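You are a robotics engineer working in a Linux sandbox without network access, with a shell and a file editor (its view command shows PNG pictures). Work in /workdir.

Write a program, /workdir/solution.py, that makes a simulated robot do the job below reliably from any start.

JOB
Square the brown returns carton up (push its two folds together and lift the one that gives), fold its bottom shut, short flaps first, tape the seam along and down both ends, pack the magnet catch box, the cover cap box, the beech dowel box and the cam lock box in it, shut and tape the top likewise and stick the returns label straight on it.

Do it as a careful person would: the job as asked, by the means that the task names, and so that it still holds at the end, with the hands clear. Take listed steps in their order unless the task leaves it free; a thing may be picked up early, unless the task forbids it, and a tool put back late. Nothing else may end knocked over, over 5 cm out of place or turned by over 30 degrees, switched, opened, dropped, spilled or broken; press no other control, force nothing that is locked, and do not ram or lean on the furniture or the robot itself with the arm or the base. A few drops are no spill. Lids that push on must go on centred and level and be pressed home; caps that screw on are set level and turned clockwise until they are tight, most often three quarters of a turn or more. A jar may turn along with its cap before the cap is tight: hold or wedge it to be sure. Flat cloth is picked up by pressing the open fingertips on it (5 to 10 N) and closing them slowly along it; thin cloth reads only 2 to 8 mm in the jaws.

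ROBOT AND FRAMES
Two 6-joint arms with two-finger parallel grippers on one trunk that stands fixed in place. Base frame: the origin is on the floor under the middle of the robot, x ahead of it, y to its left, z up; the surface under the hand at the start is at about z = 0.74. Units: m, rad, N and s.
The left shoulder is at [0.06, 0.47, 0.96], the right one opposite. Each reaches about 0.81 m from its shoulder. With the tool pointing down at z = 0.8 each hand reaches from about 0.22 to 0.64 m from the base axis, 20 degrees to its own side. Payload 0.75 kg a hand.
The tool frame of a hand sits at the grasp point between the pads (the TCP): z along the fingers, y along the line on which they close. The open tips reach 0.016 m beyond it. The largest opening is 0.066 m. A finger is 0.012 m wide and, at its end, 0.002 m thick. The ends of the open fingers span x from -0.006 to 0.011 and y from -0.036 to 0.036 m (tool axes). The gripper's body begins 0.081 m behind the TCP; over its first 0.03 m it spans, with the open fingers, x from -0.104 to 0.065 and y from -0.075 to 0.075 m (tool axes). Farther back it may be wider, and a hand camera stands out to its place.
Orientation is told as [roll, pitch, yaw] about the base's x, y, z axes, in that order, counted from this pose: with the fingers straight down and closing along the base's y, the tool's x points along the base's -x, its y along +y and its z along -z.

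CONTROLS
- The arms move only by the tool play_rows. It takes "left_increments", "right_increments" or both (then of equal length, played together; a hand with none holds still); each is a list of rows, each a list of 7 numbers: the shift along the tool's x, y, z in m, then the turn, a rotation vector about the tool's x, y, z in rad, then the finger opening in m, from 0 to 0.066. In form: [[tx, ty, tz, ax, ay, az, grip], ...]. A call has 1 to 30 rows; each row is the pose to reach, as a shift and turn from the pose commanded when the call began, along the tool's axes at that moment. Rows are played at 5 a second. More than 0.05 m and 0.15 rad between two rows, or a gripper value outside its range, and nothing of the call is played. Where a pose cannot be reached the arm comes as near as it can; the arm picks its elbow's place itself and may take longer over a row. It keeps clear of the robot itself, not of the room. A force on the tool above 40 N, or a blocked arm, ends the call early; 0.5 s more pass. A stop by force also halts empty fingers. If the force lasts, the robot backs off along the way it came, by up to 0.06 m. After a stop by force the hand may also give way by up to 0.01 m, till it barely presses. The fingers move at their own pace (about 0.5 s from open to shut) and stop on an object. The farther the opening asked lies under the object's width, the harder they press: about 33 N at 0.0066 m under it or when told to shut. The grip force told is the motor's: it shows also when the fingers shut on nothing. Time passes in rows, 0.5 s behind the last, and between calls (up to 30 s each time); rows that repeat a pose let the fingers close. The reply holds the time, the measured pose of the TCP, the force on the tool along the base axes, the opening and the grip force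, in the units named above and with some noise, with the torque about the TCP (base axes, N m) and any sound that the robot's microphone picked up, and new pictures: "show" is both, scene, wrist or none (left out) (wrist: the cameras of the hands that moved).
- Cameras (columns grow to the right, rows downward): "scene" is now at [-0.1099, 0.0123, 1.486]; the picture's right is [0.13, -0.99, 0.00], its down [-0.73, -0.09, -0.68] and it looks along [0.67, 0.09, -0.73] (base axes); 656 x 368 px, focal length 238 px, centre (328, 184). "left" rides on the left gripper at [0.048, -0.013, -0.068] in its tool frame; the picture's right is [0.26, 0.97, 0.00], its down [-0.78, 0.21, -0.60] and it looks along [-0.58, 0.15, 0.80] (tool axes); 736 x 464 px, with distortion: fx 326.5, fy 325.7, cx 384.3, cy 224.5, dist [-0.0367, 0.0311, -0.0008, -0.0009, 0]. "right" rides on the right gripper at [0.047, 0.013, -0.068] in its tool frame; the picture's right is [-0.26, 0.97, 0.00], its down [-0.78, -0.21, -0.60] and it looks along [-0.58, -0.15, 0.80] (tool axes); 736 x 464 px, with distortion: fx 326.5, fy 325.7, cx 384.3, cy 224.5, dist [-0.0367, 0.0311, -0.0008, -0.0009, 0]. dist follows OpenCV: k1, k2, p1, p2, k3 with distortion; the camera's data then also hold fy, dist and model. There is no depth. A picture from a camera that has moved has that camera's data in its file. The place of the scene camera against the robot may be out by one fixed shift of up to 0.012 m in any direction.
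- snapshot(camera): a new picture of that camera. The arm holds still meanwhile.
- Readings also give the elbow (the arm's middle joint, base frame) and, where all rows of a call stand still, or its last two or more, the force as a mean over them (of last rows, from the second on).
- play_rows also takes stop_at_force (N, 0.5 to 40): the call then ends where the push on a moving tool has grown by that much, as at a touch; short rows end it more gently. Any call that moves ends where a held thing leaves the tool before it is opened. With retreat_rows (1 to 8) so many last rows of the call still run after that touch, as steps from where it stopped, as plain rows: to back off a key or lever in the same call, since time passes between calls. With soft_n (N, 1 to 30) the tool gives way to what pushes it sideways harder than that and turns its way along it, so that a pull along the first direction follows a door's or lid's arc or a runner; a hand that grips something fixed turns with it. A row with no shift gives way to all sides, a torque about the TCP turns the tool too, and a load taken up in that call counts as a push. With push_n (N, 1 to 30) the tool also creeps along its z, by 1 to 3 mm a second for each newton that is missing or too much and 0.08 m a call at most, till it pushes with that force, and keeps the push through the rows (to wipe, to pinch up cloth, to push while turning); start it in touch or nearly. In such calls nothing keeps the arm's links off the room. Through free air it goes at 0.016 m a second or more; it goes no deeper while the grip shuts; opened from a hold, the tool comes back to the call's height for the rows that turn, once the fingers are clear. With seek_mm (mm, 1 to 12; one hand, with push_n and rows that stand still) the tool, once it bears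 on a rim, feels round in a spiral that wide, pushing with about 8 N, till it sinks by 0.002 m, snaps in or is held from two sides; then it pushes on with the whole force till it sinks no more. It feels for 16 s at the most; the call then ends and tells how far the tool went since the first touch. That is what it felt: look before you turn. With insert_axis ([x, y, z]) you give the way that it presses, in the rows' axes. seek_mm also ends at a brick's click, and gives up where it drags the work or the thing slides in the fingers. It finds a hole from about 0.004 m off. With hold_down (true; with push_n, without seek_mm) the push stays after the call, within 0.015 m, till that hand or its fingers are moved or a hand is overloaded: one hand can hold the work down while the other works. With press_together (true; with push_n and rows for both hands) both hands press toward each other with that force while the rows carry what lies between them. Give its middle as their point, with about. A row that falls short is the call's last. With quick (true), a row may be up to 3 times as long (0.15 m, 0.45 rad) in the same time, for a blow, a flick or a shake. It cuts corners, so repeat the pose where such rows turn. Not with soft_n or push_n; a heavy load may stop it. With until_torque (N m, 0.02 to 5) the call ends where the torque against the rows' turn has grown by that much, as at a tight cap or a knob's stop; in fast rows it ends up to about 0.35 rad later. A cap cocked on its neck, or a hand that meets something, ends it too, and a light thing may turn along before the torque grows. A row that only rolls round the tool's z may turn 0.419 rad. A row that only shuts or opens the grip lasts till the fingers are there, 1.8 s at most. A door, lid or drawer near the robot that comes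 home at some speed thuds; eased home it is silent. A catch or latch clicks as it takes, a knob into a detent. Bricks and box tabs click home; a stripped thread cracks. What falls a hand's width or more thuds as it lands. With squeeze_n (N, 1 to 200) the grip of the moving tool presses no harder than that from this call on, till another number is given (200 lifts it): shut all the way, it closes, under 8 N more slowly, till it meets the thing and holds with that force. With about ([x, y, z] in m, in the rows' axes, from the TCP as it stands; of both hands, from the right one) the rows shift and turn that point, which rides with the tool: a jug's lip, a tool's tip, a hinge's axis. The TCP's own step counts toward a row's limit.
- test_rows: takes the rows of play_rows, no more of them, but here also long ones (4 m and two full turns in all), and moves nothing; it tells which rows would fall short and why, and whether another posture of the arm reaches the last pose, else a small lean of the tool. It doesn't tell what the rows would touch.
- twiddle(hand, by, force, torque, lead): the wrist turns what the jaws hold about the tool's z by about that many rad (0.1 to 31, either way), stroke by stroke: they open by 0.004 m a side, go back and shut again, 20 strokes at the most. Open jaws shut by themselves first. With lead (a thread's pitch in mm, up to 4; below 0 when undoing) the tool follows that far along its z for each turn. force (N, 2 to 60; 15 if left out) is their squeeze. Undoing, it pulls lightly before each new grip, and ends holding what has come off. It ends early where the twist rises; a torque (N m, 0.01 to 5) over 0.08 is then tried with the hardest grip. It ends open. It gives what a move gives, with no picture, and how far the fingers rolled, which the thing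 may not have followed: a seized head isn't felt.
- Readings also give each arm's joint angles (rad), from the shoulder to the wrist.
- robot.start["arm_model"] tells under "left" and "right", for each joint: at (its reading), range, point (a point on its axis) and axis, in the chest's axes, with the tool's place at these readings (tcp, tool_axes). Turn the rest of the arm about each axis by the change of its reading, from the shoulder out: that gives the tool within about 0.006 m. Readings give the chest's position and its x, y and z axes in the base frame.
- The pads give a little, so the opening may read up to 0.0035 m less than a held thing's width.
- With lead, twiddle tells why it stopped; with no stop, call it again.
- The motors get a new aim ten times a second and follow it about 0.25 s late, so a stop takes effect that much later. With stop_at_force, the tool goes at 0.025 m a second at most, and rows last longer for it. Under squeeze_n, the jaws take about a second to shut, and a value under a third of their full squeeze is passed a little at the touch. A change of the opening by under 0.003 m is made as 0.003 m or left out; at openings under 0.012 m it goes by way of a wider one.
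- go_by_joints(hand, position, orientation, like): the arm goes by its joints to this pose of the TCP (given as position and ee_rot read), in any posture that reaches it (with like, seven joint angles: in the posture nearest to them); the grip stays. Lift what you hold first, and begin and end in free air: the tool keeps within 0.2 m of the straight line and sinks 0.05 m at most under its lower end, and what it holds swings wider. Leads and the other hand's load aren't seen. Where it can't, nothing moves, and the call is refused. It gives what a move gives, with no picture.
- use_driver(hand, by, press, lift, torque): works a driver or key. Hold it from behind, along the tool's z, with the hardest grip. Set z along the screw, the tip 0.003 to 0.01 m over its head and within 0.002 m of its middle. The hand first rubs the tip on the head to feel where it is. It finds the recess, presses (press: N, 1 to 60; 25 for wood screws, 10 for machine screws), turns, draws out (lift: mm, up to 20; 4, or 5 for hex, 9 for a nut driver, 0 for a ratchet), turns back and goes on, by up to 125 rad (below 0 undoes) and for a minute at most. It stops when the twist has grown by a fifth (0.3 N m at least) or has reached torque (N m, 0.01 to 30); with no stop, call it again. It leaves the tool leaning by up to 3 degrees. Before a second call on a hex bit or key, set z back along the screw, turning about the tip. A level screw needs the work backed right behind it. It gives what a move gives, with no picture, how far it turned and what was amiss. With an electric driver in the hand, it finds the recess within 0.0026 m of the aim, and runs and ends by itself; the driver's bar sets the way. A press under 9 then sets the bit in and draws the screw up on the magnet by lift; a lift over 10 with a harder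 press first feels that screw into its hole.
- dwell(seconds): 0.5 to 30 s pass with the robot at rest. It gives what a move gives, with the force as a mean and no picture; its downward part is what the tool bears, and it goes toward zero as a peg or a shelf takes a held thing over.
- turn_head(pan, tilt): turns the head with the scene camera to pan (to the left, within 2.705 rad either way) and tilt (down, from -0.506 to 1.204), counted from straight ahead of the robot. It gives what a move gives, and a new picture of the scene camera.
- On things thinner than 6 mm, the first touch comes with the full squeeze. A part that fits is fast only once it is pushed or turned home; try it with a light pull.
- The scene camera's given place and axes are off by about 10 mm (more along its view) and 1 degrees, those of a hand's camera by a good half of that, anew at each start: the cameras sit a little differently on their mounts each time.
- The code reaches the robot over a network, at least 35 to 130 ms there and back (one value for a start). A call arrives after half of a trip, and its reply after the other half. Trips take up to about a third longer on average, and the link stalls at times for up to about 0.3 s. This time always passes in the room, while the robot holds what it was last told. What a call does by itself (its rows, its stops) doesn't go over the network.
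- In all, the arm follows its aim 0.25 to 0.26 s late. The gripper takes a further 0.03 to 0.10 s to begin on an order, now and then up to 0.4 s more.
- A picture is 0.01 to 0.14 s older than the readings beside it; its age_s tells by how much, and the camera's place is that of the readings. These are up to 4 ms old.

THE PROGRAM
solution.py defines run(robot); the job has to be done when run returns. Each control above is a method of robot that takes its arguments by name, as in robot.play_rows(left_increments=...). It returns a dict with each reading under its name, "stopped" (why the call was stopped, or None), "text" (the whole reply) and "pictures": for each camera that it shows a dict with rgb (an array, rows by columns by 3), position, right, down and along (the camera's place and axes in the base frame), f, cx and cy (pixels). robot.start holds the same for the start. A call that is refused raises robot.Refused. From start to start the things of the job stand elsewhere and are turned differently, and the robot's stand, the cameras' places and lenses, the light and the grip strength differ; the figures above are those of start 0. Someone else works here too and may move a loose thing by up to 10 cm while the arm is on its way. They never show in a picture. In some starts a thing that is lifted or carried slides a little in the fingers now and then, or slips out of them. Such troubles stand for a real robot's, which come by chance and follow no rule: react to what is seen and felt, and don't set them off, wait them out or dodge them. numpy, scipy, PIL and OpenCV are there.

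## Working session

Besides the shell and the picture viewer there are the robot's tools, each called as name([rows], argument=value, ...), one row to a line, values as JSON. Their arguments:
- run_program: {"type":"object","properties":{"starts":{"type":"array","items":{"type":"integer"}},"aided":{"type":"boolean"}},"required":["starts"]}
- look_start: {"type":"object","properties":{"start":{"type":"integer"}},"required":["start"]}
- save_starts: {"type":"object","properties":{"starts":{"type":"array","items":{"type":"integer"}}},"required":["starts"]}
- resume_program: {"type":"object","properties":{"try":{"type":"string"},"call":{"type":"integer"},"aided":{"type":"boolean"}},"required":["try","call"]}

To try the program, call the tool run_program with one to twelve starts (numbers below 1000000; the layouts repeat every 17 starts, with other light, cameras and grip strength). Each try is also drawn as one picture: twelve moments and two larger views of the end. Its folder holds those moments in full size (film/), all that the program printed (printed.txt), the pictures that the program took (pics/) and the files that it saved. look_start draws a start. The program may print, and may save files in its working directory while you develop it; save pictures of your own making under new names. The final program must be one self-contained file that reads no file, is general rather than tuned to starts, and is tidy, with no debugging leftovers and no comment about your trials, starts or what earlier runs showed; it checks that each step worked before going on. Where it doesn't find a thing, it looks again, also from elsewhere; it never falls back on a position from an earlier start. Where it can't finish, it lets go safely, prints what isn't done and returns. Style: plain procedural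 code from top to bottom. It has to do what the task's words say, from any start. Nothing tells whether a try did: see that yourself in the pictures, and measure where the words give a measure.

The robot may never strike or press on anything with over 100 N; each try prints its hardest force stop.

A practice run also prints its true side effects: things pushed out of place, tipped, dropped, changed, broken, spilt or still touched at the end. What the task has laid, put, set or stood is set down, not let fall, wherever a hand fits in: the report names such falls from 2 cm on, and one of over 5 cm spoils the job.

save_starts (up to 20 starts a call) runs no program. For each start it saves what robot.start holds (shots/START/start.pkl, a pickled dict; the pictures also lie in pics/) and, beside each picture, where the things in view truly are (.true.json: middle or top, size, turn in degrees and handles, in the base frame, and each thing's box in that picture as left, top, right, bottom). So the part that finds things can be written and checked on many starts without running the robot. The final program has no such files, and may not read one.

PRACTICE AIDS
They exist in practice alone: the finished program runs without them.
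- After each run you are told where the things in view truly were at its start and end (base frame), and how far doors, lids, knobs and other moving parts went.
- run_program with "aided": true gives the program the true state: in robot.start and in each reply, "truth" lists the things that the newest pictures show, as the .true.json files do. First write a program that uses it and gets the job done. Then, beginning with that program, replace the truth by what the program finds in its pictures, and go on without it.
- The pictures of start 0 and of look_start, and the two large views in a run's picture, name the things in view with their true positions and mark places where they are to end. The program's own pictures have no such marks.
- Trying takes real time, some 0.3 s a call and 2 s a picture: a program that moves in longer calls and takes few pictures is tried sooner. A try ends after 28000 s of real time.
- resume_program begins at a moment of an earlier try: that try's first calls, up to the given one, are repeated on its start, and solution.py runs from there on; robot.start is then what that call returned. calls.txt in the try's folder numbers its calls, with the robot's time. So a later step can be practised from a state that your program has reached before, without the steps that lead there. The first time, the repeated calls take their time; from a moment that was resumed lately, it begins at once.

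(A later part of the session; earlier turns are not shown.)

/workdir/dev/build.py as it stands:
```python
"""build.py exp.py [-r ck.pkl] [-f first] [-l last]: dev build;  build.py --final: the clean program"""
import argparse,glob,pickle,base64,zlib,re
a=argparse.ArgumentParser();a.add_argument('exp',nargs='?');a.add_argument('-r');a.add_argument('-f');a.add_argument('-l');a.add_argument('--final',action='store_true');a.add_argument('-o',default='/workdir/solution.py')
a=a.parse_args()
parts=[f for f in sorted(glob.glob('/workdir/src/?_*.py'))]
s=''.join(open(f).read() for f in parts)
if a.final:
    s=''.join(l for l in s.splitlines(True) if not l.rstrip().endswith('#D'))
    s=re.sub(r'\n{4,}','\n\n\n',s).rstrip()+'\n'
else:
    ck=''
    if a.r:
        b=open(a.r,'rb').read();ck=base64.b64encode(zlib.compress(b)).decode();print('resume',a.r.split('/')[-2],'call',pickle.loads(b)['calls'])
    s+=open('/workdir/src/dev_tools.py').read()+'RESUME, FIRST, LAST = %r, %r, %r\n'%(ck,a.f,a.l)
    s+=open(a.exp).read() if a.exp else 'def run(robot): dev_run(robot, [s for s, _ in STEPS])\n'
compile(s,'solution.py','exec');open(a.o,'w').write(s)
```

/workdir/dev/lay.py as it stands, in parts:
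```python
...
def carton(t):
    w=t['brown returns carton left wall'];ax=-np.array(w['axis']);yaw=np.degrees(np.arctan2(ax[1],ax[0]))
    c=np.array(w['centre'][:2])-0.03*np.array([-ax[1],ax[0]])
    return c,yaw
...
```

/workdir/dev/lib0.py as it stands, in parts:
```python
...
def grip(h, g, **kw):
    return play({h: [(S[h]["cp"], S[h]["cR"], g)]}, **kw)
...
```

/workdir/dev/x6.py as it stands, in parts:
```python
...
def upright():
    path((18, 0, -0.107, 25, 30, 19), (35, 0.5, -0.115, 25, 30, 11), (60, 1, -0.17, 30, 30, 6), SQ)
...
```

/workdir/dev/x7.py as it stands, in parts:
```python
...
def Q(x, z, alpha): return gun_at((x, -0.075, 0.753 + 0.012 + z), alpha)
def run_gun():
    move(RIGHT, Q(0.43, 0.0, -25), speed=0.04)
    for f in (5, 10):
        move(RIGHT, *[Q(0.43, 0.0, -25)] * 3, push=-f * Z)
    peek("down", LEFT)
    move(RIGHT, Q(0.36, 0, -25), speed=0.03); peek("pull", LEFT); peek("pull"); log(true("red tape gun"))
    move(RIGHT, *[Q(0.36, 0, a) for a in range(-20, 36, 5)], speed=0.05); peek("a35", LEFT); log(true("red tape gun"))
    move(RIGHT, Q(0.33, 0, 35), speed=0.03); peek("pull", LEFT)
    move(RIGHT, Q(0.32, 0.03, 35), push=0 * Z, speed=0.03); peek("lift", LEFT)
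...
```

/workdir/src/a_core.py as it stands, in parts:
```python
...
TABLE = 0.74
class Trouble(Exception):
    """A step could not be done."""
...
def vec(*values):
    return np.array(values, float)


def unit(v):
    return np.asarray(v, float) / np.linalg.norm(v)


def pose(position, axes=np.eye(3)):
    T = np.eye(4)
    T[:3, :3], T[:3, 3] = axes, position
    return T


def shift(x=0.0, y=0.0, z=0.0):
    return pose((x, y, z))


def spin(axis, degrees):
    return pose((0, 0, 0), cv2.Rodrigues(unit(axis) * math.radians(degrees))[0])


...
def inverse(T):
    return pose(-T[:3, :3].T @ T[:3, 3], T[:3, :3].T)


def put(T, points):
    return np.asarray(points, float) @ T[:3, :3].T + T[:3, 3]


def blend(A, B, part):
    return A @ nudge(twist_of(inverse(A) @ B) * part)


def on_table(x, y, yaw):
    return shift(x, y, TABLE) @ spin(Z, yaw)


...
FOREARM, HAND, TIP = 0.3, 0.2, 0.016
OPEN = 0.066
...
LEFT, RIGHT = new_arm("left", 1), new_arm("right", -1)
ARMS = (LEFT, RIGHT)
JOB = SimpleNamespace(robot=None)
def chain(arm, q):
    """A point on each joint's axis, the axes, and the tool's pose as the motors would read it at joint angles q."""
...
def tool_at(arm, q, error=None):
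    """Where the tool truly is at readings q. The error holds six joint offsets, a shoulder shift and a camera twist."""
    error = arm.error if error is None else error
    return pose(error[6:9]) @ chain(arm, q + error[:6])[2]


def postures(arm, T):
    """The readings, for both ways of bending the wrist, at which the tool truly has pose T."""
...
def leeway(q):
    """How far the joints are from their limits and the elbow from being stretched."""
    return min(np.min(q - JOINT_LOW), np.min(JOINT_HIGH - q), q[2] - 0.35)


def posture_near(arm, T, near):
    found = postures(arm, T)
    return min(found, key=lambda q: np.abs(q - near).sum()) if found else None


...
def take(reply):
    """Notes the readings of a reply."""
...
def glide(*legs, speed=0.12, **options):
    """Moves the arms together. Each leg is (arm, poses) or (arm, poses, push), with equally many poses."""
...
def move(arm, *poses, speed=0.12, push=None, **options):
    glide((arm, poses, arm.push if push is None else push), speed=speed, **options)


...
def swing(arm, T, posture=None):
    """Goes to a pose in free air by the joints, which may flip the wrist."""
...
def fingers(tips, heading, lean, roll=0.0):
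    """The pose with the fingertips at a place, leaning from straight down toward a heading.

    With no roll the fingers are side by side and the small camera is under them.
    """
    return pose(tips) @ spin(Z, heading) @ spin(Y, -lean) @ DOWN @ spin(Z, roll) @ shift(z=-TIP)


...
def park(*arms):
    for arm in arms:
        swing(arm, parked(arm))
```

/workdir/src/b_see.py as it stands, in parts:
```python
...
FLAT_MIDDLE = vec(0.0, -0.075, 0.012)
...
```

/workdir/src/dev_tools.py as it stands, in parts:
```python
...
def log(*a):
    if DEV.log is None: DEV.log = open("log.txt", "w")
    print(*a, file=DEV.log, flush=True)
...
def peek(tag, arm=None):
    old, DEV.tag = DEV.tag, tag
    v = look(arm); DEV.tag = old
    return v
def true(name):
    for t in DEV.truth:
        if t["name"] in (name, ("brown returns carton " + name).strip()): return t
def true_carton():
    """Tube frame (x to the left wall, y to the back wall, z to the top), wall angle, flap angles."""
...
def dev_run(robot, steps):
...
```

View /workdir/dev/v.png

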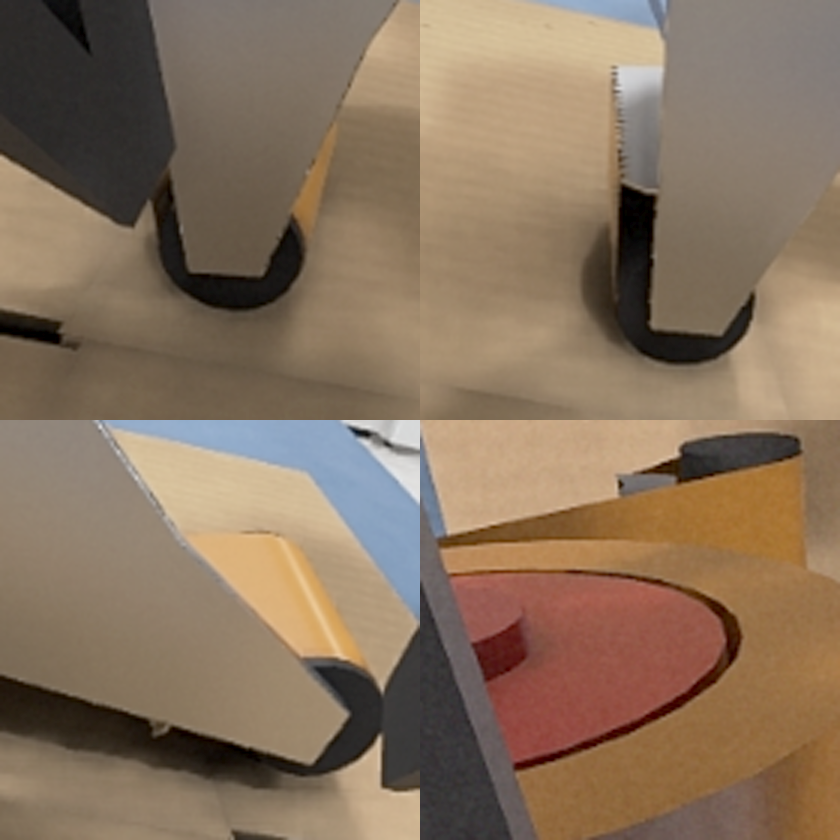

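```bash
cd /workdir; python3 - <<'E'
s=open('dev/x7.py').read()
s=s[:s.index("def run_gun():")]+'''def stroke(x0, x1, a, f, tag):
    move(RIGHT, Q(x0, 0.03, a)); move(RIGHT, Q(x0, 0.0, a), speed=0.04); move(RIGHT, *[Q(x0, 0.0, a)] * 4, push=-f * Z)
    take(JOB.robot.dwell(seconds=2)); move(RIGHT, Q(x1, 0, a), speed=0.015)
    move(RIGHT, Q(x1, 0.0, a), Q(x1, 0.03, a), push=0 * Z, speed=0.04); peek(tag, LEFT)
def run_gun():
    stroke(0.39, 0.44, -30, 12, "back")
    stroke(0.44, 0.39, -30, 20, "hard")
    stroke(0.44, 0.39, 5, 10, "a5")
    stroke(0.44, 0.39, -55, 6, "a-55")
    stroke(0.46, 0.41, -75, 5, "a-75")
    peek("end")
def run(robot): dev_run(robot, [calibrate, take_gun, run_gun])
'''
open('dev/x7.py','w').write(s)
E
python3 dev/build.py dev/x7.py -r runs/030_start3/ck_run_gun.pkl
```

```text
resume 030_start3 call 58
```

resume_program(try="030_start3", call=58, aided=true)

```text
start 3: the program ran to its end; ended at 136 s after 36 calls; force stops 0; side effects: returns gun is still touched; picture: runs/031_start3/film.png
truly, at the start (base frame, m): brown returns carton middle [0.41, 0.005, 0.742], turned -90.0 degrees; magnet catch box middle [0.447, 0.315, 0.767], turned 159.0 degrees; brown returns carton inside top [0.365, 0.005, 0.818], turned -90.0 degrees; cover cap box middle [0.35, 0.353, 0.767], turned 159.0 degrees; beech dowel box middle [0.412, 0.225, 0.767], turned 159.0 degrees; cam lock box middle [0.315, 0.263, 0.767], turned 159.0 degrees; returns label middle [0.514, -0.335, 0.815], turned -90.0 degrees; returns board middle [0.381, 0.289, 0.744], turned 159.0 degrees; brown returns carton back bottom flap middle [0.321, -0.145, 0.751], turned to 0.0 degrees (shut 90.0, open 0.0); brown returns carton front bottom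 flap middle [0.321, 0.005, 0.742], turned to 0.0 degrees (shut 90.0, open 0.0); brown returns carton back wall middle [0.41, -0.145, 0.751], turned to 178.0 degrees (shut 90.0, open 0.0); brown returns carton left bottom flap middle [0.325, 0.035, 0.748], turned to 0.0 degrees (shut 90.0, open 0.0); brown returns carton left wall middle [0.41, 0.035, 0.748], turned to 2.0 degrees (shut 90.0, open 0.0); brown returns carton back top flap middle [0.499, -0.145, 0.751], turned to 0.0 degrees (shut 90.0, open 0.0); brown returns carton front top flap middle [0.499, 0.005, 0.742], turned to 0.0 degrees (shut 90.0, open 0.0); brown returns carton left top flap middle [0.495, 0.035, 0.748], turned to 0.0 degrees (shut 90.0, open 0.0)
truly, at the end (base frame, m): magnet catch box middle [0.447, 0.315, 0.767], turned 159.0 degrees; brown returns carton inside top [0.365, 0.005, 0.818], turned -90.0 degrees; cover cap box middle [0.35, 0.353, 0.767], turned 159.0 degrees; beech dowel box middle [0.412, 0.225, 0.767], turned 159.0 degrees; cam lock box middle [0.315, 0.263, 0.767], turned 159.0 degrees; returns label middle [0.514, -0.335, 0.815], turned -90.0 degrees; red tape gun middle [0.286, -0.076, 0.879], turned 0.0 degrees; brown returns carton left wall middle [0.41, 0.035, 0.748], turned to 2.0 degrees (shut 90.0, open 0.0); brown returns carton left top flap middle [0.495, 0.035, 0.748], turned to 0.0 degrees (shut 90.0, open 0.0); brown returns carton left bottom flap middle [0.325, 0.035, 0.748], turned to 0.0 degrees (shut 90.0, open 0.0); brown returns carton front top flap middle [0.499, 0.005, 0.742], turned to 0.1 degrees (shut 90.0, open 0.0); brown returns carton front bottom flap middle [0.321, 0.005, 0.742], turned to 0.0 degrees (shut 90.0, open 0.0);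 brown returns carton back bottom flap middle [0.321, -0.145, 0.751], turned to 0.0 degrees (shut 90.0, open 0.0); brown returns carton back wall middle [0.41, -0.145, 0.751], turned to 178.0 degrees (shut 90.0, open 0.0); brown returns carton right bottom flap middle [0.325, -0.175, 0.744], turned to -0.0 degrees (shut 90.0, open 0.0); brown returns carton back top flap middle [0.499, -0.145, 0.751], turned to 0.5 degrees (shut 90.0, open 0.0)
truly, parts that move: brown returns carton back bottom flap turns from 90 (shut) to 0 (open) degrees: 0 at the start, 0 to 0 on the way, 0 at the end; brown returns carton front bottom flap turns from 90 (shut) to 0 (open) degrees: 0 at the start, 0 to 0 on the way, 0 at the end; brown returns carton back wall turns from 90 (shut) to 0 (open) degrees: 178 at the start, 178 to 178 on the way, 178 at the end; brown returns carton left bottom flap turns from 90 (shut) to 0 (open) degrees: 0 at the start, 0 to 0 on the way, 0 at the end; brown returns carton left wall turns from 90 (shut) to 0 (open) degrees: 2 at the start, 2 to 2 on the way, 2 at the end; brown returns carton back top flap turns from 90 (shut) to 0 (open) degrees: 0 at the start, 0 to 0.5 on the way, 0.5 at the end; brown returns carton front top flap turns from 90 (shut) to 0 (open) degrees: 0 at the start, 0 to 0.1 on the way, 0.1 at the end; brown returns carton left top flap turns from 90 (shut) to 0 (open) degrees: 0 at the start, 0 to 0 on the way, 0 at the end
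```

```bash
cd /workdir; dev/lg 031 run_gun 90 | grep -v '^  v' | head -32; python3 dev/mont.py runs/031_start3/v*_*.pkl -s 0.6 -c 3 -f
```

```text
== run_gun call 58 t=0 real 0
    59 r p[0.333 -0.069 0.963] e[0.3 0.3 -4.2] r[-0.7 0.9 0.1] f[6 5 -9] w21.6 q[0.6 0.2 2
    60 r p[0.333 -0.069 0.939] e[-0.5 0.7 1.8] r[0.1 -0.1 0.4] f[0 -0 -0] w21.6 q[0.6 0.3 
    61 r p[0.331 -0.069 0.935] e[-2.1 0.8 -2.0] r[-0.2 -1.5 0.4] f[-1 -1 14] w21.6 q[0.6 0
    63 r p[0.381 -0.068 0.933] e[-2.0 1.3 -3.9] r[-0.7 -2.1 0.8] f[-7 -2 13] w21.6 q[0.6 0
    64 r p[0.385 -0.069 0.963] e[1.2 0.5 -3.6] r[-0.8 0.3 -0.3] f[1 0 -10] w21.6 q[0.5 0.3
    66 r p[0.385 -0.069 0.963] e[1.2 0.5 -3.7] r[-0.9 0.4 -0.3] f[1 -0 -10] w21.6 q[0.5 0.
    67 r p[0.384 -0.070 0.940] e[0.3 -0.7 2.5] r[-0.1 0.0 -0.3] f[1 0 -0] w21.6 q[0.5 0.4 
    68 r p[0.378 -0.072 0.912] e[-5.0 -2.5 -25.0] r[-2.4 -1.5 0.8] f[-1 1 14] w25.2 q[0.5 
    70 r p[0.331 -0.075 0.910] e[-2.1 -5.0 -26.6] r[-3.7 -1.4 0.6] f[6 2 2] w25.6 q[0.6 0.
    71 r p[0.332 -0.069 0.962] e[-1.1 1.1 -4.9] r[-0.8 0.1 0.2] f[1 -0 -10] w21.6 q[0.6 0.
    73 r p[0.489 -0.070 0.971] e[-3.7 -0.6 2.5] r[-0.4 -0.4 -0.1] f[-8 -3 -3] w21.6 q[0.4 
    74 r p[0.491 -0.072 0.940] e[-0.8 -2.3 1.6] r[-0.2 -0.2 0.2] f[-2 -0 -0] w21.6 q[0.4 0
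    75 r p[0.494 -0.073 0.934] e[1.8 -3.4 -4.5] r[0.6 2.8 -1.2] f[2 2 12] w22.4 q[0.4 0.7 
    77 r p[0.444 -0.071 0.930] e[1.4 -1.2 -8.3] r[-0.2 3.3 -1.3] f[8 2 4] w22.6 q[0.4 0.6 
    78 r p[0.440 -0.068 0.964] e[-2.1 1.1 -4.4] r[-0.6 0.3 0.1] f[1 -0 -9] w21.6 q[0.4 0.5
    80 r p[0.315 -0.069 0.923] e[-0.9 0.6 -4.1] r[-0.6 1.1 0.2] f[3 2 -4] w21.6 q[0.7 0.4 
    81 r p[0.316 -0.068 0.900] e[-0.3 1.9 2.9] r[0.1 0.0 -0.1] f[-4 -3 1] w21.6 q[0.7 0.5 
    82 r p[0.315 -0.068 0.895] e[-1.2 1.8 -1.5] r[-0.4 -1.1 0.3] f[-1 0 3] w21.6 q[0.7 0.5
    84 r p[0.266 -0.070 0.891] e[0.3 -0.9 -5.6] r[-1.1 -1.7 0.3] f[4 3 -5] w21.6 q[0.8 0.4
    85 r p[0.263 -0.069 0.922] e[-2.8 1.0 -5.2] r[-0.6 0.7 0.8] f[3 4 -13] w21.6 q[0.8 0.3
    87 r p[0.298 -0.068 0.880] e[-0.3 1.9 3.2] r[0.1 0.3 0.0] f[-3 -2 2] w21.6 q[0.8 0.6 2
    88 r p[0.301 -0.069 0.850] e[2.7 0.2 3.5] r[0.2 -0.1 -0.4] f[-3 -2 2] w21.6 q[0.7 0.7 
    89 r p[0.300 -0.070 0.843] e[2.0 -0.4 -4.0] r[-0.6 -0.6 -0.4] f[-4 -2 4] w21.6 q[0.7 0
    91 r p[0.248 -0.071 0.841] e[-0.2 -1.3 -5.4] r[-1.1 -1.1 -0.1] f[3 2 -8] w21.6 q[0.9 0
    92 r p[0.245 -0.069 0.874] e[-2.8 0.1 -2.6] r[-0.7 0.8 0.4] f[2 3 -14] w21.6 q[0.9 0.6
== end call 94 t=136 real 117
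```

View /workdir/dev/v.png

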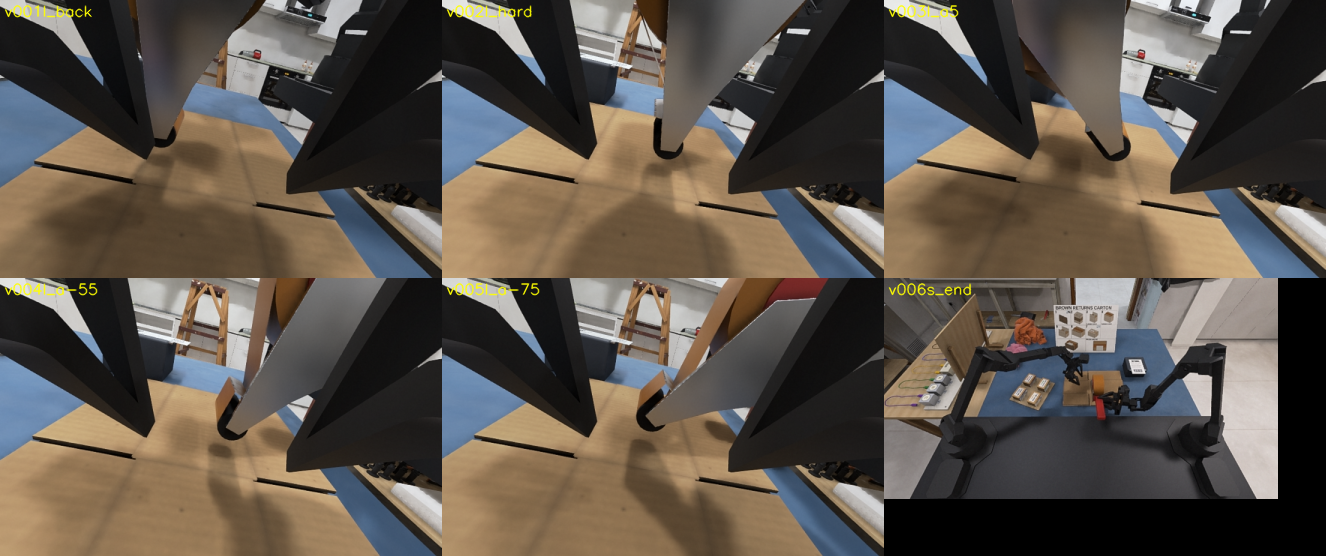

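```bash
cd /workdir
cat > src/c_room.py <<'E'

# ---------------------------------------------------------------- room to move

def block(frame, low, high):
    """A box between two corners given in a frame."""
    low, high = np.asarray(low, float), np.asarray(high, float)
    return inverse(frame @ pose((low + high) / 2)), np.abs(high - low) / 2


def corners(low, high, count=2):
    return np.stack(np.meshgrid(*np.linspace(low, high, count).T, indexing="ij"), -1).reshape(-1, 3)


def distance(points, blocks):
    """From each point to the nearest of the blocks; negative inside."""
    nearest = np.full(len(points), np.inf)
    for frame, half in blocks:
        beyond = np.abs(put(frame, points)) - half
        nearest = np.minimum(nearest, np.linalg.norm(np.maximum(beyond, 0), axis=1) + np.minimum(beyond.max(axis=1), 0))
    return nearest


# The rail, the motor, the wrist and the two cameras, in the tool's frame.
HAND_PARTS = [((-0.022, -0.075, -0.105), (0.022, 0.075, -0.081)), ((-0.03, -0.03, -0.14), (0.03, 0.03, -0.105)),
              ((-0.03, -0.03, -0.23), (0.03, 0.03, -0.14)), ((-0.104, -0.025, -0.145), (-0.03, 0.025, -0.105)),
              ((0.03, -0.03, -0.095), (0.065, 0.03, -0.07))]
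HAND_POINTS = np.concatenate([corners(low, high, 3) for low, high in HAND_PARTS])
FURNITURE = [block(np.eye(4), (0.0, -2.0, 0.0), (2.0, 2.0, TABLE)), block(np.eye(4), (-1.0, -2.0, 0.0), (0.2, 2.0, 0.81)),
             block(np.eye(4), (0.67, -0.3, 0.0), (1.0, 0.3, 1.05))]


def arm_points(arm, q):
    """Points round the hand's body and the forearm, without the fingers."""
    joints, _, T = chain(arm, q + arm.error[:6])
    bone = np.linspace(joints[2], joints[3], 7)
    return np.concatenate([put(T, HAND_POINTS), (bone[:, None] + 0.035 * np.r_[np.eye(3), -np.eye(3)]).reshape(-1, 3)])


def hand_blocks(T):
    return [block(T, low, high) for low, high in HAND_PARTS]


def obstacles(*besides):
    return FURNITURE + [each for name, each in JOB.blocks.items() if name not in besides]


def merit(arm, poses, blocks, first=None):
    """How well the arm can pass through the poses, from 1 (with ease) to under 0 (not at all), and its first posture."""
    best = (-math.inf, None)
    for start in postures(arm, poses[0]) if first is None else [first]:
        q, worst = start, 1.0
        for T in poses:
            before, q = q, posture_near(arm, T, q)
            if q is None or np.abs(q - before).max() > 1.2:
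                worst = -math.inf
                break
            worst = min(worst, (leeway(q) - 0.03) / 0.3, (abs(q[4] + arm.error[4]) - 0.08) / 0.25)
            if worst > -1:
                worst = min(worst, (distance(arm_points(arm, q), blocks).min() - 0.003) / 0.025)
        best = max(best, (worst, start), key=lambda each: each[0])
    return best


def choose(arm, plans, blocks, what):
    """The plan, a list of poses, that the arm can follow best, and its first posture. Early plans are preferred."""
    best = (0.0, None, None)
    for plan in plans:
        score, posture = merit(arm, plan, blocks)
        if score > best[0] + 0.05 * (best[1] is not None):
            best = (score, plan, posture)
        if best[0] > 0.9:
            break
    log("   choose", arm.name, what, round(best[0], 2))  #D
    if best[1] is None:
        raise Trouble(f"the {arm.name} arm finds no way to {what}")
    return best[1:]


def raised(T, height):
    return shift(z=height) @ T


def go_above(arm, T, posture, height):
    """Swings to where the tool can come straight down to pose T and have the given posture there."""
    for z in np.linspace(0, height - T[2, 3], 6)[1:]:
        higher = posture_near(arm, raised(T, z), posture)
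        if higher is None or leeway(higher) < 0.03 or np.abs(higher - posture).max() > 0.9:
            break
        posture = higher
    swing(arm, tool_at(arm, posture), posture)
E
cat > src/e_fold.py <<'E'

# ---------------------------------------------------------------- the carton

# A stand is a frame on the table under the carton's middle, with x along its length, toward the left hand.
LENGTH, WIDTH, CARD, FLAP = 0.21, 0.15, 0.004, 0.076
LONG_WALL, SHORT_WALL = 0.101, 0.094
UPRIGHT, LYING, UPSIDE_DOWN = 0, 90, 180
SEAM_HEADING = 135


def middle_height(roll):
    """The height of the carton's middle as it rests on the table, rolled about its length from upright."""
    up, across = math.cos(math.radians(roll)), abs(math.sin(math.radians(roll)))
    return across * (WIDTH / 2 + CARD) + abs(up) * (LONG_WALL / 2 + (CARD if up > 0 else FLAP))


def carton_at(stand, roll, lift=0.0):
    return stand @ shift(z=middle_height(roll) + lift) @ spin(X, roll)


def front_corner(point, heading, lean):
    """The leaning fingers' pose with the leading corners of their tips at a point."""
    return fingers(point, heading, lean) @ shift(x=0.006)


def break_open(flat, squeeze):
    """Pushes the flat carton's two folds together and lifts the right one, which gives."""
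    def left(gap, height):
        return flat @ front_corner((0, LENGTH / 2 + gap, 0.005 + height), -90, 25)

    def right(gap, height):
        return flat @ front_corner((-0.015, -LENGTH / 2 - WIDTH - gap, 0.006 + height), 90, 30)

    inward = flat[:3, 1]
    LEFT.grip, RIGHT.grip = OPEN, 0.015
    swing(LEFT, left(0.015, 0.08))
    swing(RIGHT, right(0.015, 0.08))
    glide((LEFT, [left(0.008, 0.03), left(0.006, 0)]), (RIGHT, [right(0.010, 0.03), right(0.006, 0)]), speed=0.06)
    glide((LEFT, [left(0, 0)], -3 * Z), (RIGHT, [right(0, 0)], -3 * Z), speed=0.02)
    glide((LEFT, [left(0, 0)] * 4, -4 * Z - 10 * inward), (RIGHT, [right(0, 0)] * 4, -3 * Z + 10 * inward))
    glide((LEFT, [left(0, 0)] * 3), (RIGHT, [right(0, 0.011)] * 3, 10 * inward), speed=0.03)
    glide((LEFT, [left(0, 0)] * 3, -5 * Z - squeeze * inward), (RIGHT, [right(0, 0.011)] * 3, squeeze * inward))
    glide((LEFT, [left(0, 0)]), (RIGHT, [right(-0.005, 0.045)]), speed=0.02)


def fold_grips(flat, angle, tilt, left_lean, right_lean):
    """Both hands' poses at the folds, with the carton opened to an angle and tilted up on its lower right edge."""
    edge = vec(0, -LENGTH / 2, CARD + 0.003)
    left = edge + LENGTH * spin(X, tilt)[:3, 1] + 0.002 * Z
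    right = edge - WIDTH * spin(X, tilt - angle)[:3, 1] - 0.015 * X
    return flat @ front_corner(left, -90, left_lean), flat @ front_corner(right, 90, right_lean)


# The opening angle, the tilt, the two hands' leans, the part of the way to the work place, and the squeeze.
SQUARING = [(18, 0, 25, 30, 0, 19), (35, 0.5, 25, 30, 0.05, 11), (60, 1, 30, 30, 0.55, 6), (85, 1, 42, 30, 1, 4),
            (105, 15, 50, 35, 1, 3), (137, 42, 60, 40, 1, 3.5), (105, 12, 50, 35, 1, 1.5), (90, 0, 44, 30, 1, 0)]


def square_up():
    """Opens the carton and presses it well past square, so that it springs back square."""
    flat = JOB.flat
    break_open(flat, 19)
    goal = on_table(*JOB.place, 10)
    for before, after in zip(SQUARING, SQUARING[1:]):
        grips = [fold_grips(blend(flat, goal, key[4]), *key[:4]) for key in np.linspace(before, after, 5)[1:]]
        along = after[5] * unit(put(grips[-1][0], TIP * Z) - put(grips[-1][1], TIP * Z))
        glide((LEFT, [grip[0] for grip in grips], -along), (RIGHT, [grip[1] for grip in grips], along), speed=0.06)
    away = [shift(*(0.02 * arm.side * goal[:3, 1] + 0.01 * Z)) @ arm.goal for arm in ARMS]
    glide(*((arm, [T]) for arm, T in zip(ARMS, away)), speed=0.05)
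    glide((LEFT, [shift(y=0.03, z=0.15) @ away[0]]), (RIGHT, [raised(away[1], 0.06)]), speed=0.2)
    JOB.stand, JOB.roll = goal @ spin(Z, 90), LYING


def clasp(arm, carton, spot, bearing, tilt, twirl):
    """The open fingertips on the short wall at the arm's end, the hand tilted off the wall's normal toward a bearing."""
    normal, toward = arm.side * X, spin(X, bearing)[:3, 2]
    sine, cosine = math.sin(math.radians(tilt)), math.cos(math.radians(tilt))
    rocked = math.copysign(0.006, tilt) * (toward * (1 - cosine) + normal * sine)
    z, x = -normal * cosine - toward * sine, toward * cosine - normal * sine
    tips = normal * (LENGTH / 2 + CARD) + spot + rocked
    return carton @ pose(tips, np.column_stack([x, np.cross(z, x), z])) @ spin(Z, twirl) @ shift(z=-TIP)


def turn_carton(stand, roll):
    """Takes the carton between both hands by its short walls and sets it down on a stand at another roll."""
    parts = np.linspace(0, 1, 13)
    rolls = JOB.roll + (roll - JOB.roll) * parts
    way = [carton_at(JOB.stand, JOB.roll)]
    way += [carton_at(blend(JOB.stand, stand, part), each, 0.02) for part, each in zip(parts, rolls)]
    way += [carton_at(stand, roll)]
    heights = [spin(X, -each)[:3, 2] for each in (JOB.roll, roll)]
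    spot = np.clip(0.025 * sum(heights), (0, -0.025, -0.012), (0, 0.025, 0.012))
    plans = []
    for arm in ARMS:
        options = [[clasp(arm, carton, spot, offset - (JOB.roll + roll) / 2, tilt, twirl) for carton in way]
                   for tilt in (35, 25, 45, 55) for offset in (0, 20, -20, 45, -45) for twirl in (0, 180)]
        options = [[shift(*(0.02 * arm.side * JOB.stand[:3, 0])) @ poses[0], *poses,
                    shift(*(0.02 * arm.side * stand[:3, 0])) @ poses[-1]] for poses in options]
        plans.append(choose(arm, options, obstacles("carton"), "turn the carton"))
    for arm, (poses, posture) in zip(ARMS, plans):
        arm.grip = OPEN
        go_above(arm, poses[0], posture, 1.02)
    glide(*((arm, poses[:1]) for arm, (poses, _) in zip(ARMS, plans)))
    glide(*((arm, poses[1:2]) for arm, (poses, _) in zip(ARMS, plans)), speed=0.03)
    glide(*((arm, poses[1:2] * 3, -8 * arm.side * JOB.stand[:3, 0]) for arm, (poses, _) in zip(ARMS, plans)))
    peek("clasp")  #D
    glide(*((arm, poses[2:-1], -8 * arm.side * stand[:3, 0]) for arm, (poses, _) in zip(ARMS, plans)), speed=0.08)
    peek("turned")  #D
    glide(*((arm, poses[-2:-1] * 3, 0 * X) for arm, (poses, _) in zip(ARMS, plans)))
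    glide(*((arm, poses[-1:]) for arm, (poses, _) in zip(ARMS, plans)), speed=0.04)
    glide(*((arm, [shift(*(0.03 * arm.side * stand[:3, 0] + 0.08 * Z)) @ arm.goal]) for arm in ARMS), speed=0.15)
    JOB.stand, JOB.roll = stand, roll
E
cat >> src/dev_tools.py <<'E'
def true_stand():
    K, phi, _ = true_carton()
    x = K[:3, 0] if JOB.stand[:3, 0] @ K[:3, 0] > 0 else -K[:3, 0]
    return on_table(K[0, 3], K[1, 3], math.degrees(math.atan2(x[1], x[0])))
def true_things():
    JOB.blocks = getattr(JOB, "blocks", {})
    for name, key, top in (("label feeder", "feeder", 0.076), ("returns board", "board", 0.046), ("red tape gun", "gun", 0.058)):
        t = true(name)
        if t: s = t["size"]; JOB.blocks[key] = block(on_table(*t["centre"][:2], t["yaw"]), (-s[0] / 2, -s[1] / 2, 0), (s[0] / 2, s[1] / 2, top))
E
cat > dev/y1.py <<'E'
def square():
    peek("things"); true_things(); log(list(JOB.blocks))
    mid = put(JOB.flat, FLAT_MIDDLE); JOB.place = (0.38, float(np.clip(-0.06, mid[1] - 0.04, mid[1] + 0.05)))
    square_up(); park(LEFT, RIGHT); peek("squared"); true_things()
def stand_up():
    peek("s"); JOB.stand = true_stand()
    turn_carton(on_table(*JOB.place, SEAM_HEADING), UPSIDE_DOWN); peek("stood"); park(LEFT, RIGHT); peek("stood")
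def run(robot): dev_run(robot, [calibrate, square, stand_up])
E
python3 dev/build.py dev/y1.py -r runs/011_start3/ck_sq.pkl -f square
```

```text
resume 011_start3 call 47
```

resume_program(try="011_start3", call=47, aided=true)

```text
start 3: the program ran to its end; ended at 111 s after 32 calls; force stops 0; side effects: none; picture: runs/032_start3/film.png
truly, at the start (base frame, m): brown returns carton middle [0.41, 0.005, 0.742], turned -90.0 degrees; magnet catch box middle [0.447, 0.315, 0.767], turned 159.0 degrees; brown returns carton inside top [0.365, 0.005, 0.818], turned -90.0 degrees; cover cap box middle [0.35, 0.353, 0.767], turned 159.0 degrees; beech dowel box middle [0.412, 0.225, 0.767], turned 159.0 degrees; cam lock box middle [0.315, 0.263, 0.767], turned 159.0 degrees; returns label middle [0.514, -0.335, 0.815], turned -90.0 degrees; returns board middle [0.381, 0.289, 0.744], turned 159.0 degrees; brown returns carton back bottom flap middle [0.321, -0.145, 0.751], turned to 0.0 degrees (shut 90.0, open 0.0); brown returns carton front bottom flap middle [0.321, 0.005, 0.742], turned to 0.0 degrees (shut 90.0, open 0.0); brown returns carton back wall middle [0.41, -0.145, 0.751], turned to 178.0 degrees (shut 90.0, open 0.0); brown returns carton left bottom flap middle [0.325, 0.035, 0.748], turned to 0.0 degrees (shut 90.0, open 0.0); brown returns carton left wall middle [0.41, 0.035, 0.748], turned to 2.0 degrees (shut 90.0, open 0.0); brown returns carton back top flap middle [0.499, -0.145, 0.751], turned to 0.0 degrees (shut 90.0, open 0.0); brown returns carton front top flap middle [0.499, 0.005, 0.742], turned to 0.0 degrees (shut 90.0, open 0.0); brown returns carton left top flap middle [0.495, 0.035, 0.748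], turned to 0.0 degrees (shut 90.0, open 0.0)
truly, at the end (base frame, m): brown returns carton middle [0.411, 0.007, 0.742], turned -80.0 degrees; magnet catch box middle [0.447, 0.315, 0.767], turned 159.0 degrees; brown returns carton inside top [0.367, 0.0, 0.818], turned -80.0 degrees; cover cap box middle [0.35, 0.353, 0.767], turned 159.0 degrees; beech dowel box middle [0.412, 0.225, 0.767], turned 159.0 degrees; cam lock box middle [0.315, 0.263, 0.767], turned 159.0 degrees; returns label middle [0.514, -0.335, 0.815], turned -90.0 degrees; brown returns carton left bottom flap middle [0.317, 0.057, 0.807], turned to 1.5 degrees (shut 90.0, open 0.0); brown returns carton right top flap middle [0.519, -0.124, 0.806], turned to -0.0 degrees (shut 90.0, open 0.0); brown returns carton back top flap middle [0.512, -0.058, 0.871], turned to 1.6 degrees (shut 90.0, open 0.0); brown returns carton right wall middle [0.436, -0.138, 0.806], turned to 57.4 degrees (shut 90.0, open 0.0); brown returns carton back wall middle [0.425, -0.072, 0.872], turned to 122.6 degrees (shut 90.0, open 0.0); brown returns carton left wall middle [0.4, 0.072, 0.808], turned to 57.4 degrees (shut 90.0, open 0.0); brown returns carton back bottom flap middle [0.337, -0.087, 0.872], turned to 0.1 degrees (shut 90.0, open 0.0); brown returns carton front bottom flap middle [0.324, -0.008, 0.743], turned to 1.2 degrees (shut 90.0, open 0.0); brown returns carton right bottom flap middle [0.352, -0.152, 0.806], turned to 0.2 degrees (shut 90.0, open 0.0)
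truly, parts that move: brown returns carton back bottom flap turns from 90 (shut) to 0 (open) degrees: 0 at the start, 0 to 0.1 on the way, 0.1 at the end; brown returns carton front bottom flap turns from 90 (shut) to 0 (open) degrees: 0 at the start, 0 to 1.2 on the way, 1.2 at the end; brown returns carton back wall turns from 90 (shut) to 0 (open) degrees: 178 at the start, 45 to 178 on the way, 122.6 at the end; brown returns carton left bottom flap turns from 90 (shut) to 0 (open) degrees: 0 at the start, 0 to 7.2 on the way, 1.5 at the end; brown returns carton left wall turns from 90 (shut) to 0 (open) degrees: 2 at the start, 2 to 135 on the way, 57.4 at the end; brown returns carton back top flap turns from 90 (shut) to 0 (open) degrees: 0 at the start, 0 to 1.6 on the way, 1.6 at the end; brown returns carton front top flap turns from 90 (shut) to 0 (open) degrees: 0 at the start, 0 to 0 on the way, -0 at the end; brown returns carton left top flap turns from 90 (shut) to 0 (open) degrees: 0 at the start, 0 to 0 on the way, 0 at the end
 in turn_carton
    glide(*((arm, [shift(*(0.03 * arm.side * stand[:3, 0] + 0.08 * Z)) @ arm.goal]) for arm in ARMS), speed=0.15)
    ~~~~~^^^^^^^^^^^^^^^^^^^^^^^^^^^^^^^^^^^^^^^^^^^^^^^^^^^^^^^^^^^^^^^^^^^^^^^^^^^^^^^^^^^^^^^^^^^^^^^^^^^^^^^^
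  File "solution.py", line 264, in glide
    send(arms, [commands_for(*each) for each in zip(arms, tracks, pushes)], **options)
                ~~~~~~~~~~~~^^^^^^^
  File "solution.py", line 221, in commands_for
    raise Trouble(f"the {arm.name} arm cannot reach {T[:3, 3].round(3)}")
<run_path>.Trouble: the right arm cannot reach [ 0.514 -0.159  0.945]
```

```bash
cd /workdir; dev/lg 032 square 130 | tail -n +14 | head -60; python3 dev/mont.py runs/032_start3/v*s_*.pkl -k 170 50 490 250 -s 1.3 -c 3
```

```text
    55 l p[0.406 0.113 0.745] e[-0.3 -4.5 2.9] r[-0.1 -0.0 -0.6] f[-3 19 9] w66.0 q[0.7 0.7 1.7 0.7 0.5 -1.4]
    55 r p[0.390 -0.249 0.755] e[-2.9 3.7 1.0] r[-0.1 0.5 0.7] f[5 -14 -7] w15.0 q[0.3 0.5 2.1 1.0 0.6 -2.1]
    56 l p[0.406 0.113 0.746] e[-0.4 -4.7 3.2] r[-0.2 -0.0 -0.7] f[-2 19 10] w66.0 q[0.7 0.7 1.7 0.7 0.5 -1.5]
    56 r p[0.394 -0.242 0.792] e[0.8 6.2 4.4] r[0.2 -0.3 0.7] f[-0 -14 -2] w14.8 q[0.3 0.4 2.1 0.9 0.7 -1.9]
    57 l p[0.405 0.111 0.754] e[0.5 -3.0 5.3] r[-0.2 -0.9 -0.7] f[9 2 -6] w66.0 q[0.7 0.6 1.8 0.7 0.5 -1.4]
    57 r p[0.394 -0.228 0.828] e[-0.3 2.0 -0.9] r[-0.3 -0.3 0.4] f[-0 -8 -3] w15.0 q[0.4 0.3 2.0 0.8 0.7 -1.8]
    58 l p[0.383 0.077 0.754] e[1.8 -2.3 4.2] r[-0.3 -0.8 -0.5] f[7 -1 -7] w66.0 q[0.7 0.6 1.8 0.9 0.4 -1.5]
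    58 r p[0.395 -0.218 0.871] e[-0.7 -0.5 -1.6] r[-0.1 -0.2 0.2] f[0 -4 -2] w15.0 q[0.4 0.3 2.0 0.7 0.9 -1.7]
    59 l p[0.361 0.043 0.755] e[0.0 -4.6 6.2] r[-0.5 -0.9 -0.9] f[1 2 1] w66.0 q[0.8 0.6 1.9 1.8 0.4 -2.2]
    59 r p[0.388 -0.187 0.894] e[1.0 0.0 1.0] r[-0.0 -0.4 0.2] f[-5 -5 4] w15.2 q[0.5 0.2 1.9 0.6 0.9 -1.6]
    60 l p[0.362 0.038 0.800] e[0.1 -2.4 0.8] r[-0.0 -0.4 -0.6] f[4 -4 -7] w66.0 q[0.8 0.6 2.0 1.9 0.5 -2.3]
    60 r p[0.384 -0.169 0.895] e[-0.7 2.0 1.9] r[0.1 -0.4 0.2] f[-0 -2 6] w15.2 q[0.5 0.3 1.9 0.8 0.9 -1.7]
    61 l p[0.368 -0.006 0.880] e[-2.8 0.4 -4.2] r[0.5 0.4 -0.6] f[-2 6 -6] w66.0 q[0.8 0.5 1.9 1.9 0.5 -2.2]
    61 r p[0.383 -0.159 0.895] e[1.1 -1.5 2.1] r[0.0 -0.5 -0.1] f[0 -5 7] w15.2 q[0.5 0.3 1.9 0.9 0.9 -1.8]
    62 l p[0.364 0.040 0.792] e[2.3 -3.0 4.0] r[-0.3 -0.8 0.1] f[1 0 1] w66.0 q[0.8 0.6 2.0 2.0 0.5 -2.4]
    62 r p[0.385 -0.162 0.896] e[2.2 0.7 2.5] r[0.1 -0.8 0.2] f[-3 -2 -3] w15.0 q[0.5 0.3 1.9 0.8 0.9 -1.7]
    63 l p[0.362 0.047 0.749] e[1.2 -0.5 3.7] r[-0.2 -0.5 -0.1] f[-6 10 7] w66.0 q[0.8 0.7 1.9 1.9 0.4 -2.4]
    63 r p[0.385 -0.171 0.896] e[0.5 -0.3 1.9] r[-0.0 -0.4 0.4] f[4 1 -3] w15.2 q[0.5 0.3 1.8 0.6 0.9 -1.6]
    64 l p[0.359 0.068 0.754] e[1.9 0.3 -0.3] r[0.0 0.2 0.2] f[5 -6 -6] w66.0 q[0.8 0.6 2.0 1.9 0.4 -2.4]
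    64 r p[0.387 -0.193 0.902] e[-0.5 -2.0 -1.9] r[-0.1 -0.0 0.2] f[8 4 -3] w15.0 q[0.4 0.2 1.9 0.6 1.0 -1.6]
    65 l p[0.357 0.097 0.905] e[-0.2 -0.8 -0.2] r[0.3 -0.2 -0.0] f[-2 0 -5] w66.0 q[0.7 0.2 2.1 1.1 0.5 -1.6]
    65 r p[0.388 -0.193 0.963] e[0.3 -2.2 -1.2] r[-0.6 -0.1 -0.2] f[1 1 -5] w15.0 q[0.5 0.1 1.8 0.6 1.1 -1.5]
    66 l p[0.270 0.420 1.059] e[-0.2 0.1 -1.2] r[0.0 0.5 -0.1] f[5 -2 4] w66.0 q[0.2 -0.7 2.2 0.1 1.3 -0.2]
    67 r p[0.270 -0.421 1.058] e[-0.0 -0.8 -1.7] r[-0.3 0.2 -0.1] f[4 2 2] w15.0 q[0.2 -0.7 2.2 0.1 1.3 -0.2]
  v002s_squared t=92 K[0.386 -0.077 0.817] x[-0.15 0.99 0.00] z[0.99 0.15 -0.00] phi=77.1 
== stand_up call 68 t=92 real 49
  v003s_s t=92 K[0.386 -0.077 0.817] x[-0.15 0.99 0.00] z[0.99 0.15 -0.00] phi=77.1 
   choose left turn the carton 0.92
   choose right turn the carton 0.56
    70 l p[0.352 0.052 1.012] e[-0.9 0.3 0.4] r[-0.1 0.2 -0.1] f[-4 5 1] w66.0 q[0.9 0.0 2.0 1.2 0.2 1.3]
    71 r p[0.391 -0.210 1.020] e[-0.9 0.7 -0.2] r[-0.2 -0.1 0.4] f[0 -0 3] w15.0 q[0.4 -0.0 2.6 2.5 1.0 -1.2]
    72 l p[0.353 0.052 0.847] e[-0.9 -0.2 2.0] r[-0.1 -0.2 -0.0] f[1 -2 3] w66.0 q[0.9 0.4 2.2 2.7 0.5 -0.2]
    72 r p[0.395 -0.210 0.847] e[2.2 0.8 3.2] r[0.1 -0.5 0.0] f[-2 0 5] w66.0 q[0.4 0.7 2.5 2.6 1.6 -1.6]
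    73 l p[0.358 0.036 0.843] e[1.5 4.1 -1.5] r[0.5 0.5 0.8] f[-6 14 4] w66.0 q[0.9 0.4 2.1 2.7 0.4 -0.2]
    73 r p[0.397 -0.196 0.845] e[7.8 -4.4 0.6] r[0.3 0.4 -1.5] f[-2 -8 -1] w66.0 q[0.5 0.7 2.5 2.7 1.6 -1.6]
    74 l p[0.359 0.032 0.846] e[2.5 0.3 1.2] r[-0.4 0.5 0.8] f[-6 15 3] w66.0 q[0.9 0.4 2.1 2.7 0.4 -0.2]
    74 r p[0.395 -0.191 0.845] e[5.1 0.5 1.3] r[0.4 0.2 -0.6] f[-2 -11 0] w66.0 q[0.5 0.7 2.5 2.7 1.6 -1.6]
  v004s_clasp t=102 K[0.426 -0.073 0.822] x[-0.10 0.99 -0.03] z[1.00 0.10 -0.00] phi=87.2 lb=7
    76 l p[0.327 0.036 0.888] e[7.7 -2.3 8.8] r[-0.9 -0.7 0.8] f[-4 6 4] w66.0 q[0.8 0.4 2.2 2.5 0.9 1.5]
    76 r p[0.468 -0.113 0.886] e[-9.5 9.1 5.5] r[0.3 0.0 1.5] f[3 -2 7] w66.0 q[0.4 1.0 0.8 0.8 1.7 1.2]
  v005s_turned t=109 K[0.416 -0.029 0.810] x[-0.15 0.99 0.00] z[0.99 0.15 -0.00] phi=62.4 bt=2 lb=2
    78 l p[0.323 0.034 0.885] e[4.2 -3.9 6.2] r[-0.8 -1.2 0.1] f[1 -2 1] w66.0 q[0.8 0.5 2.2 2.5 0.9 1.5]
    78 r p[0.474 -0.121 0.880] e[-3.6 2.0 -0.4] r[-0.4 -0.2 0.7] f[-3 -1 3] w66.0 q[0.4 1.0 0.8 0.7 1.7 1.2]
    79 l p[0.304 0.052 0.879] e[-0.3 -0.2 -0.1] r[-0.1 -0.3 -0.3] f[4 -4 -6] w66.0 q[0.8 0.4 2.3 2.5 1.0 1.4]
    79 r p[0.494 -0.138 0.880] e[1.8 -1.4 0.3] r[-0.4 -0.5 -0.1] f[-15 -6 0] w66.0 q[0.4 1.0 0.7 0.7 1.7 1.2]
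Traceback (most recent call last):
  File "solution.py", line 867, in dev_run
    s()
    ~^^
  File "solution.py", line 900, in stand_up
    turn_carton(on_table(*JOB.place, SEAM_HEADING), UPSIDE_DOWN); peek("stood"); park(LEFT, RIGHT); peek("stood")
    ~~~~~~~~~~~^^^^^^^^^^^^^^^^^^^^^^^^^^^^^^^^^^^^^^^^^^^^^^^^^
  File "solution.py", line 776, in turn_carton
    glide(*((arm, [shift(*(0.03 * arm.side * stand[:3, 0] + 0.08 * Z)) @ arm.goal]) for arm in ARMS), speed=0.15)
    ~~~~~^^^^^^^^^^^^^^^^^^^^^^^^^^^^^^^^^^^^^^^^^^^^^^^^^^^^^^^^^^^^^^^^^^^^^^^^^^^^^^^^^^^^^^^^^^^^^^^^^^^^^^^^
  File "solution.py", line 264, in glide
    send(arms, [commands_for(*each) for each in zip(arms, tracks, pushes)], **options)
                ~~~~~~~~~~~~^^^^^^^
  File "solution.py", line 221, in commands_for
    raise Trouble(f"the {arm.name} arm cannot reach {T[:3, 3].round(3)}")
```

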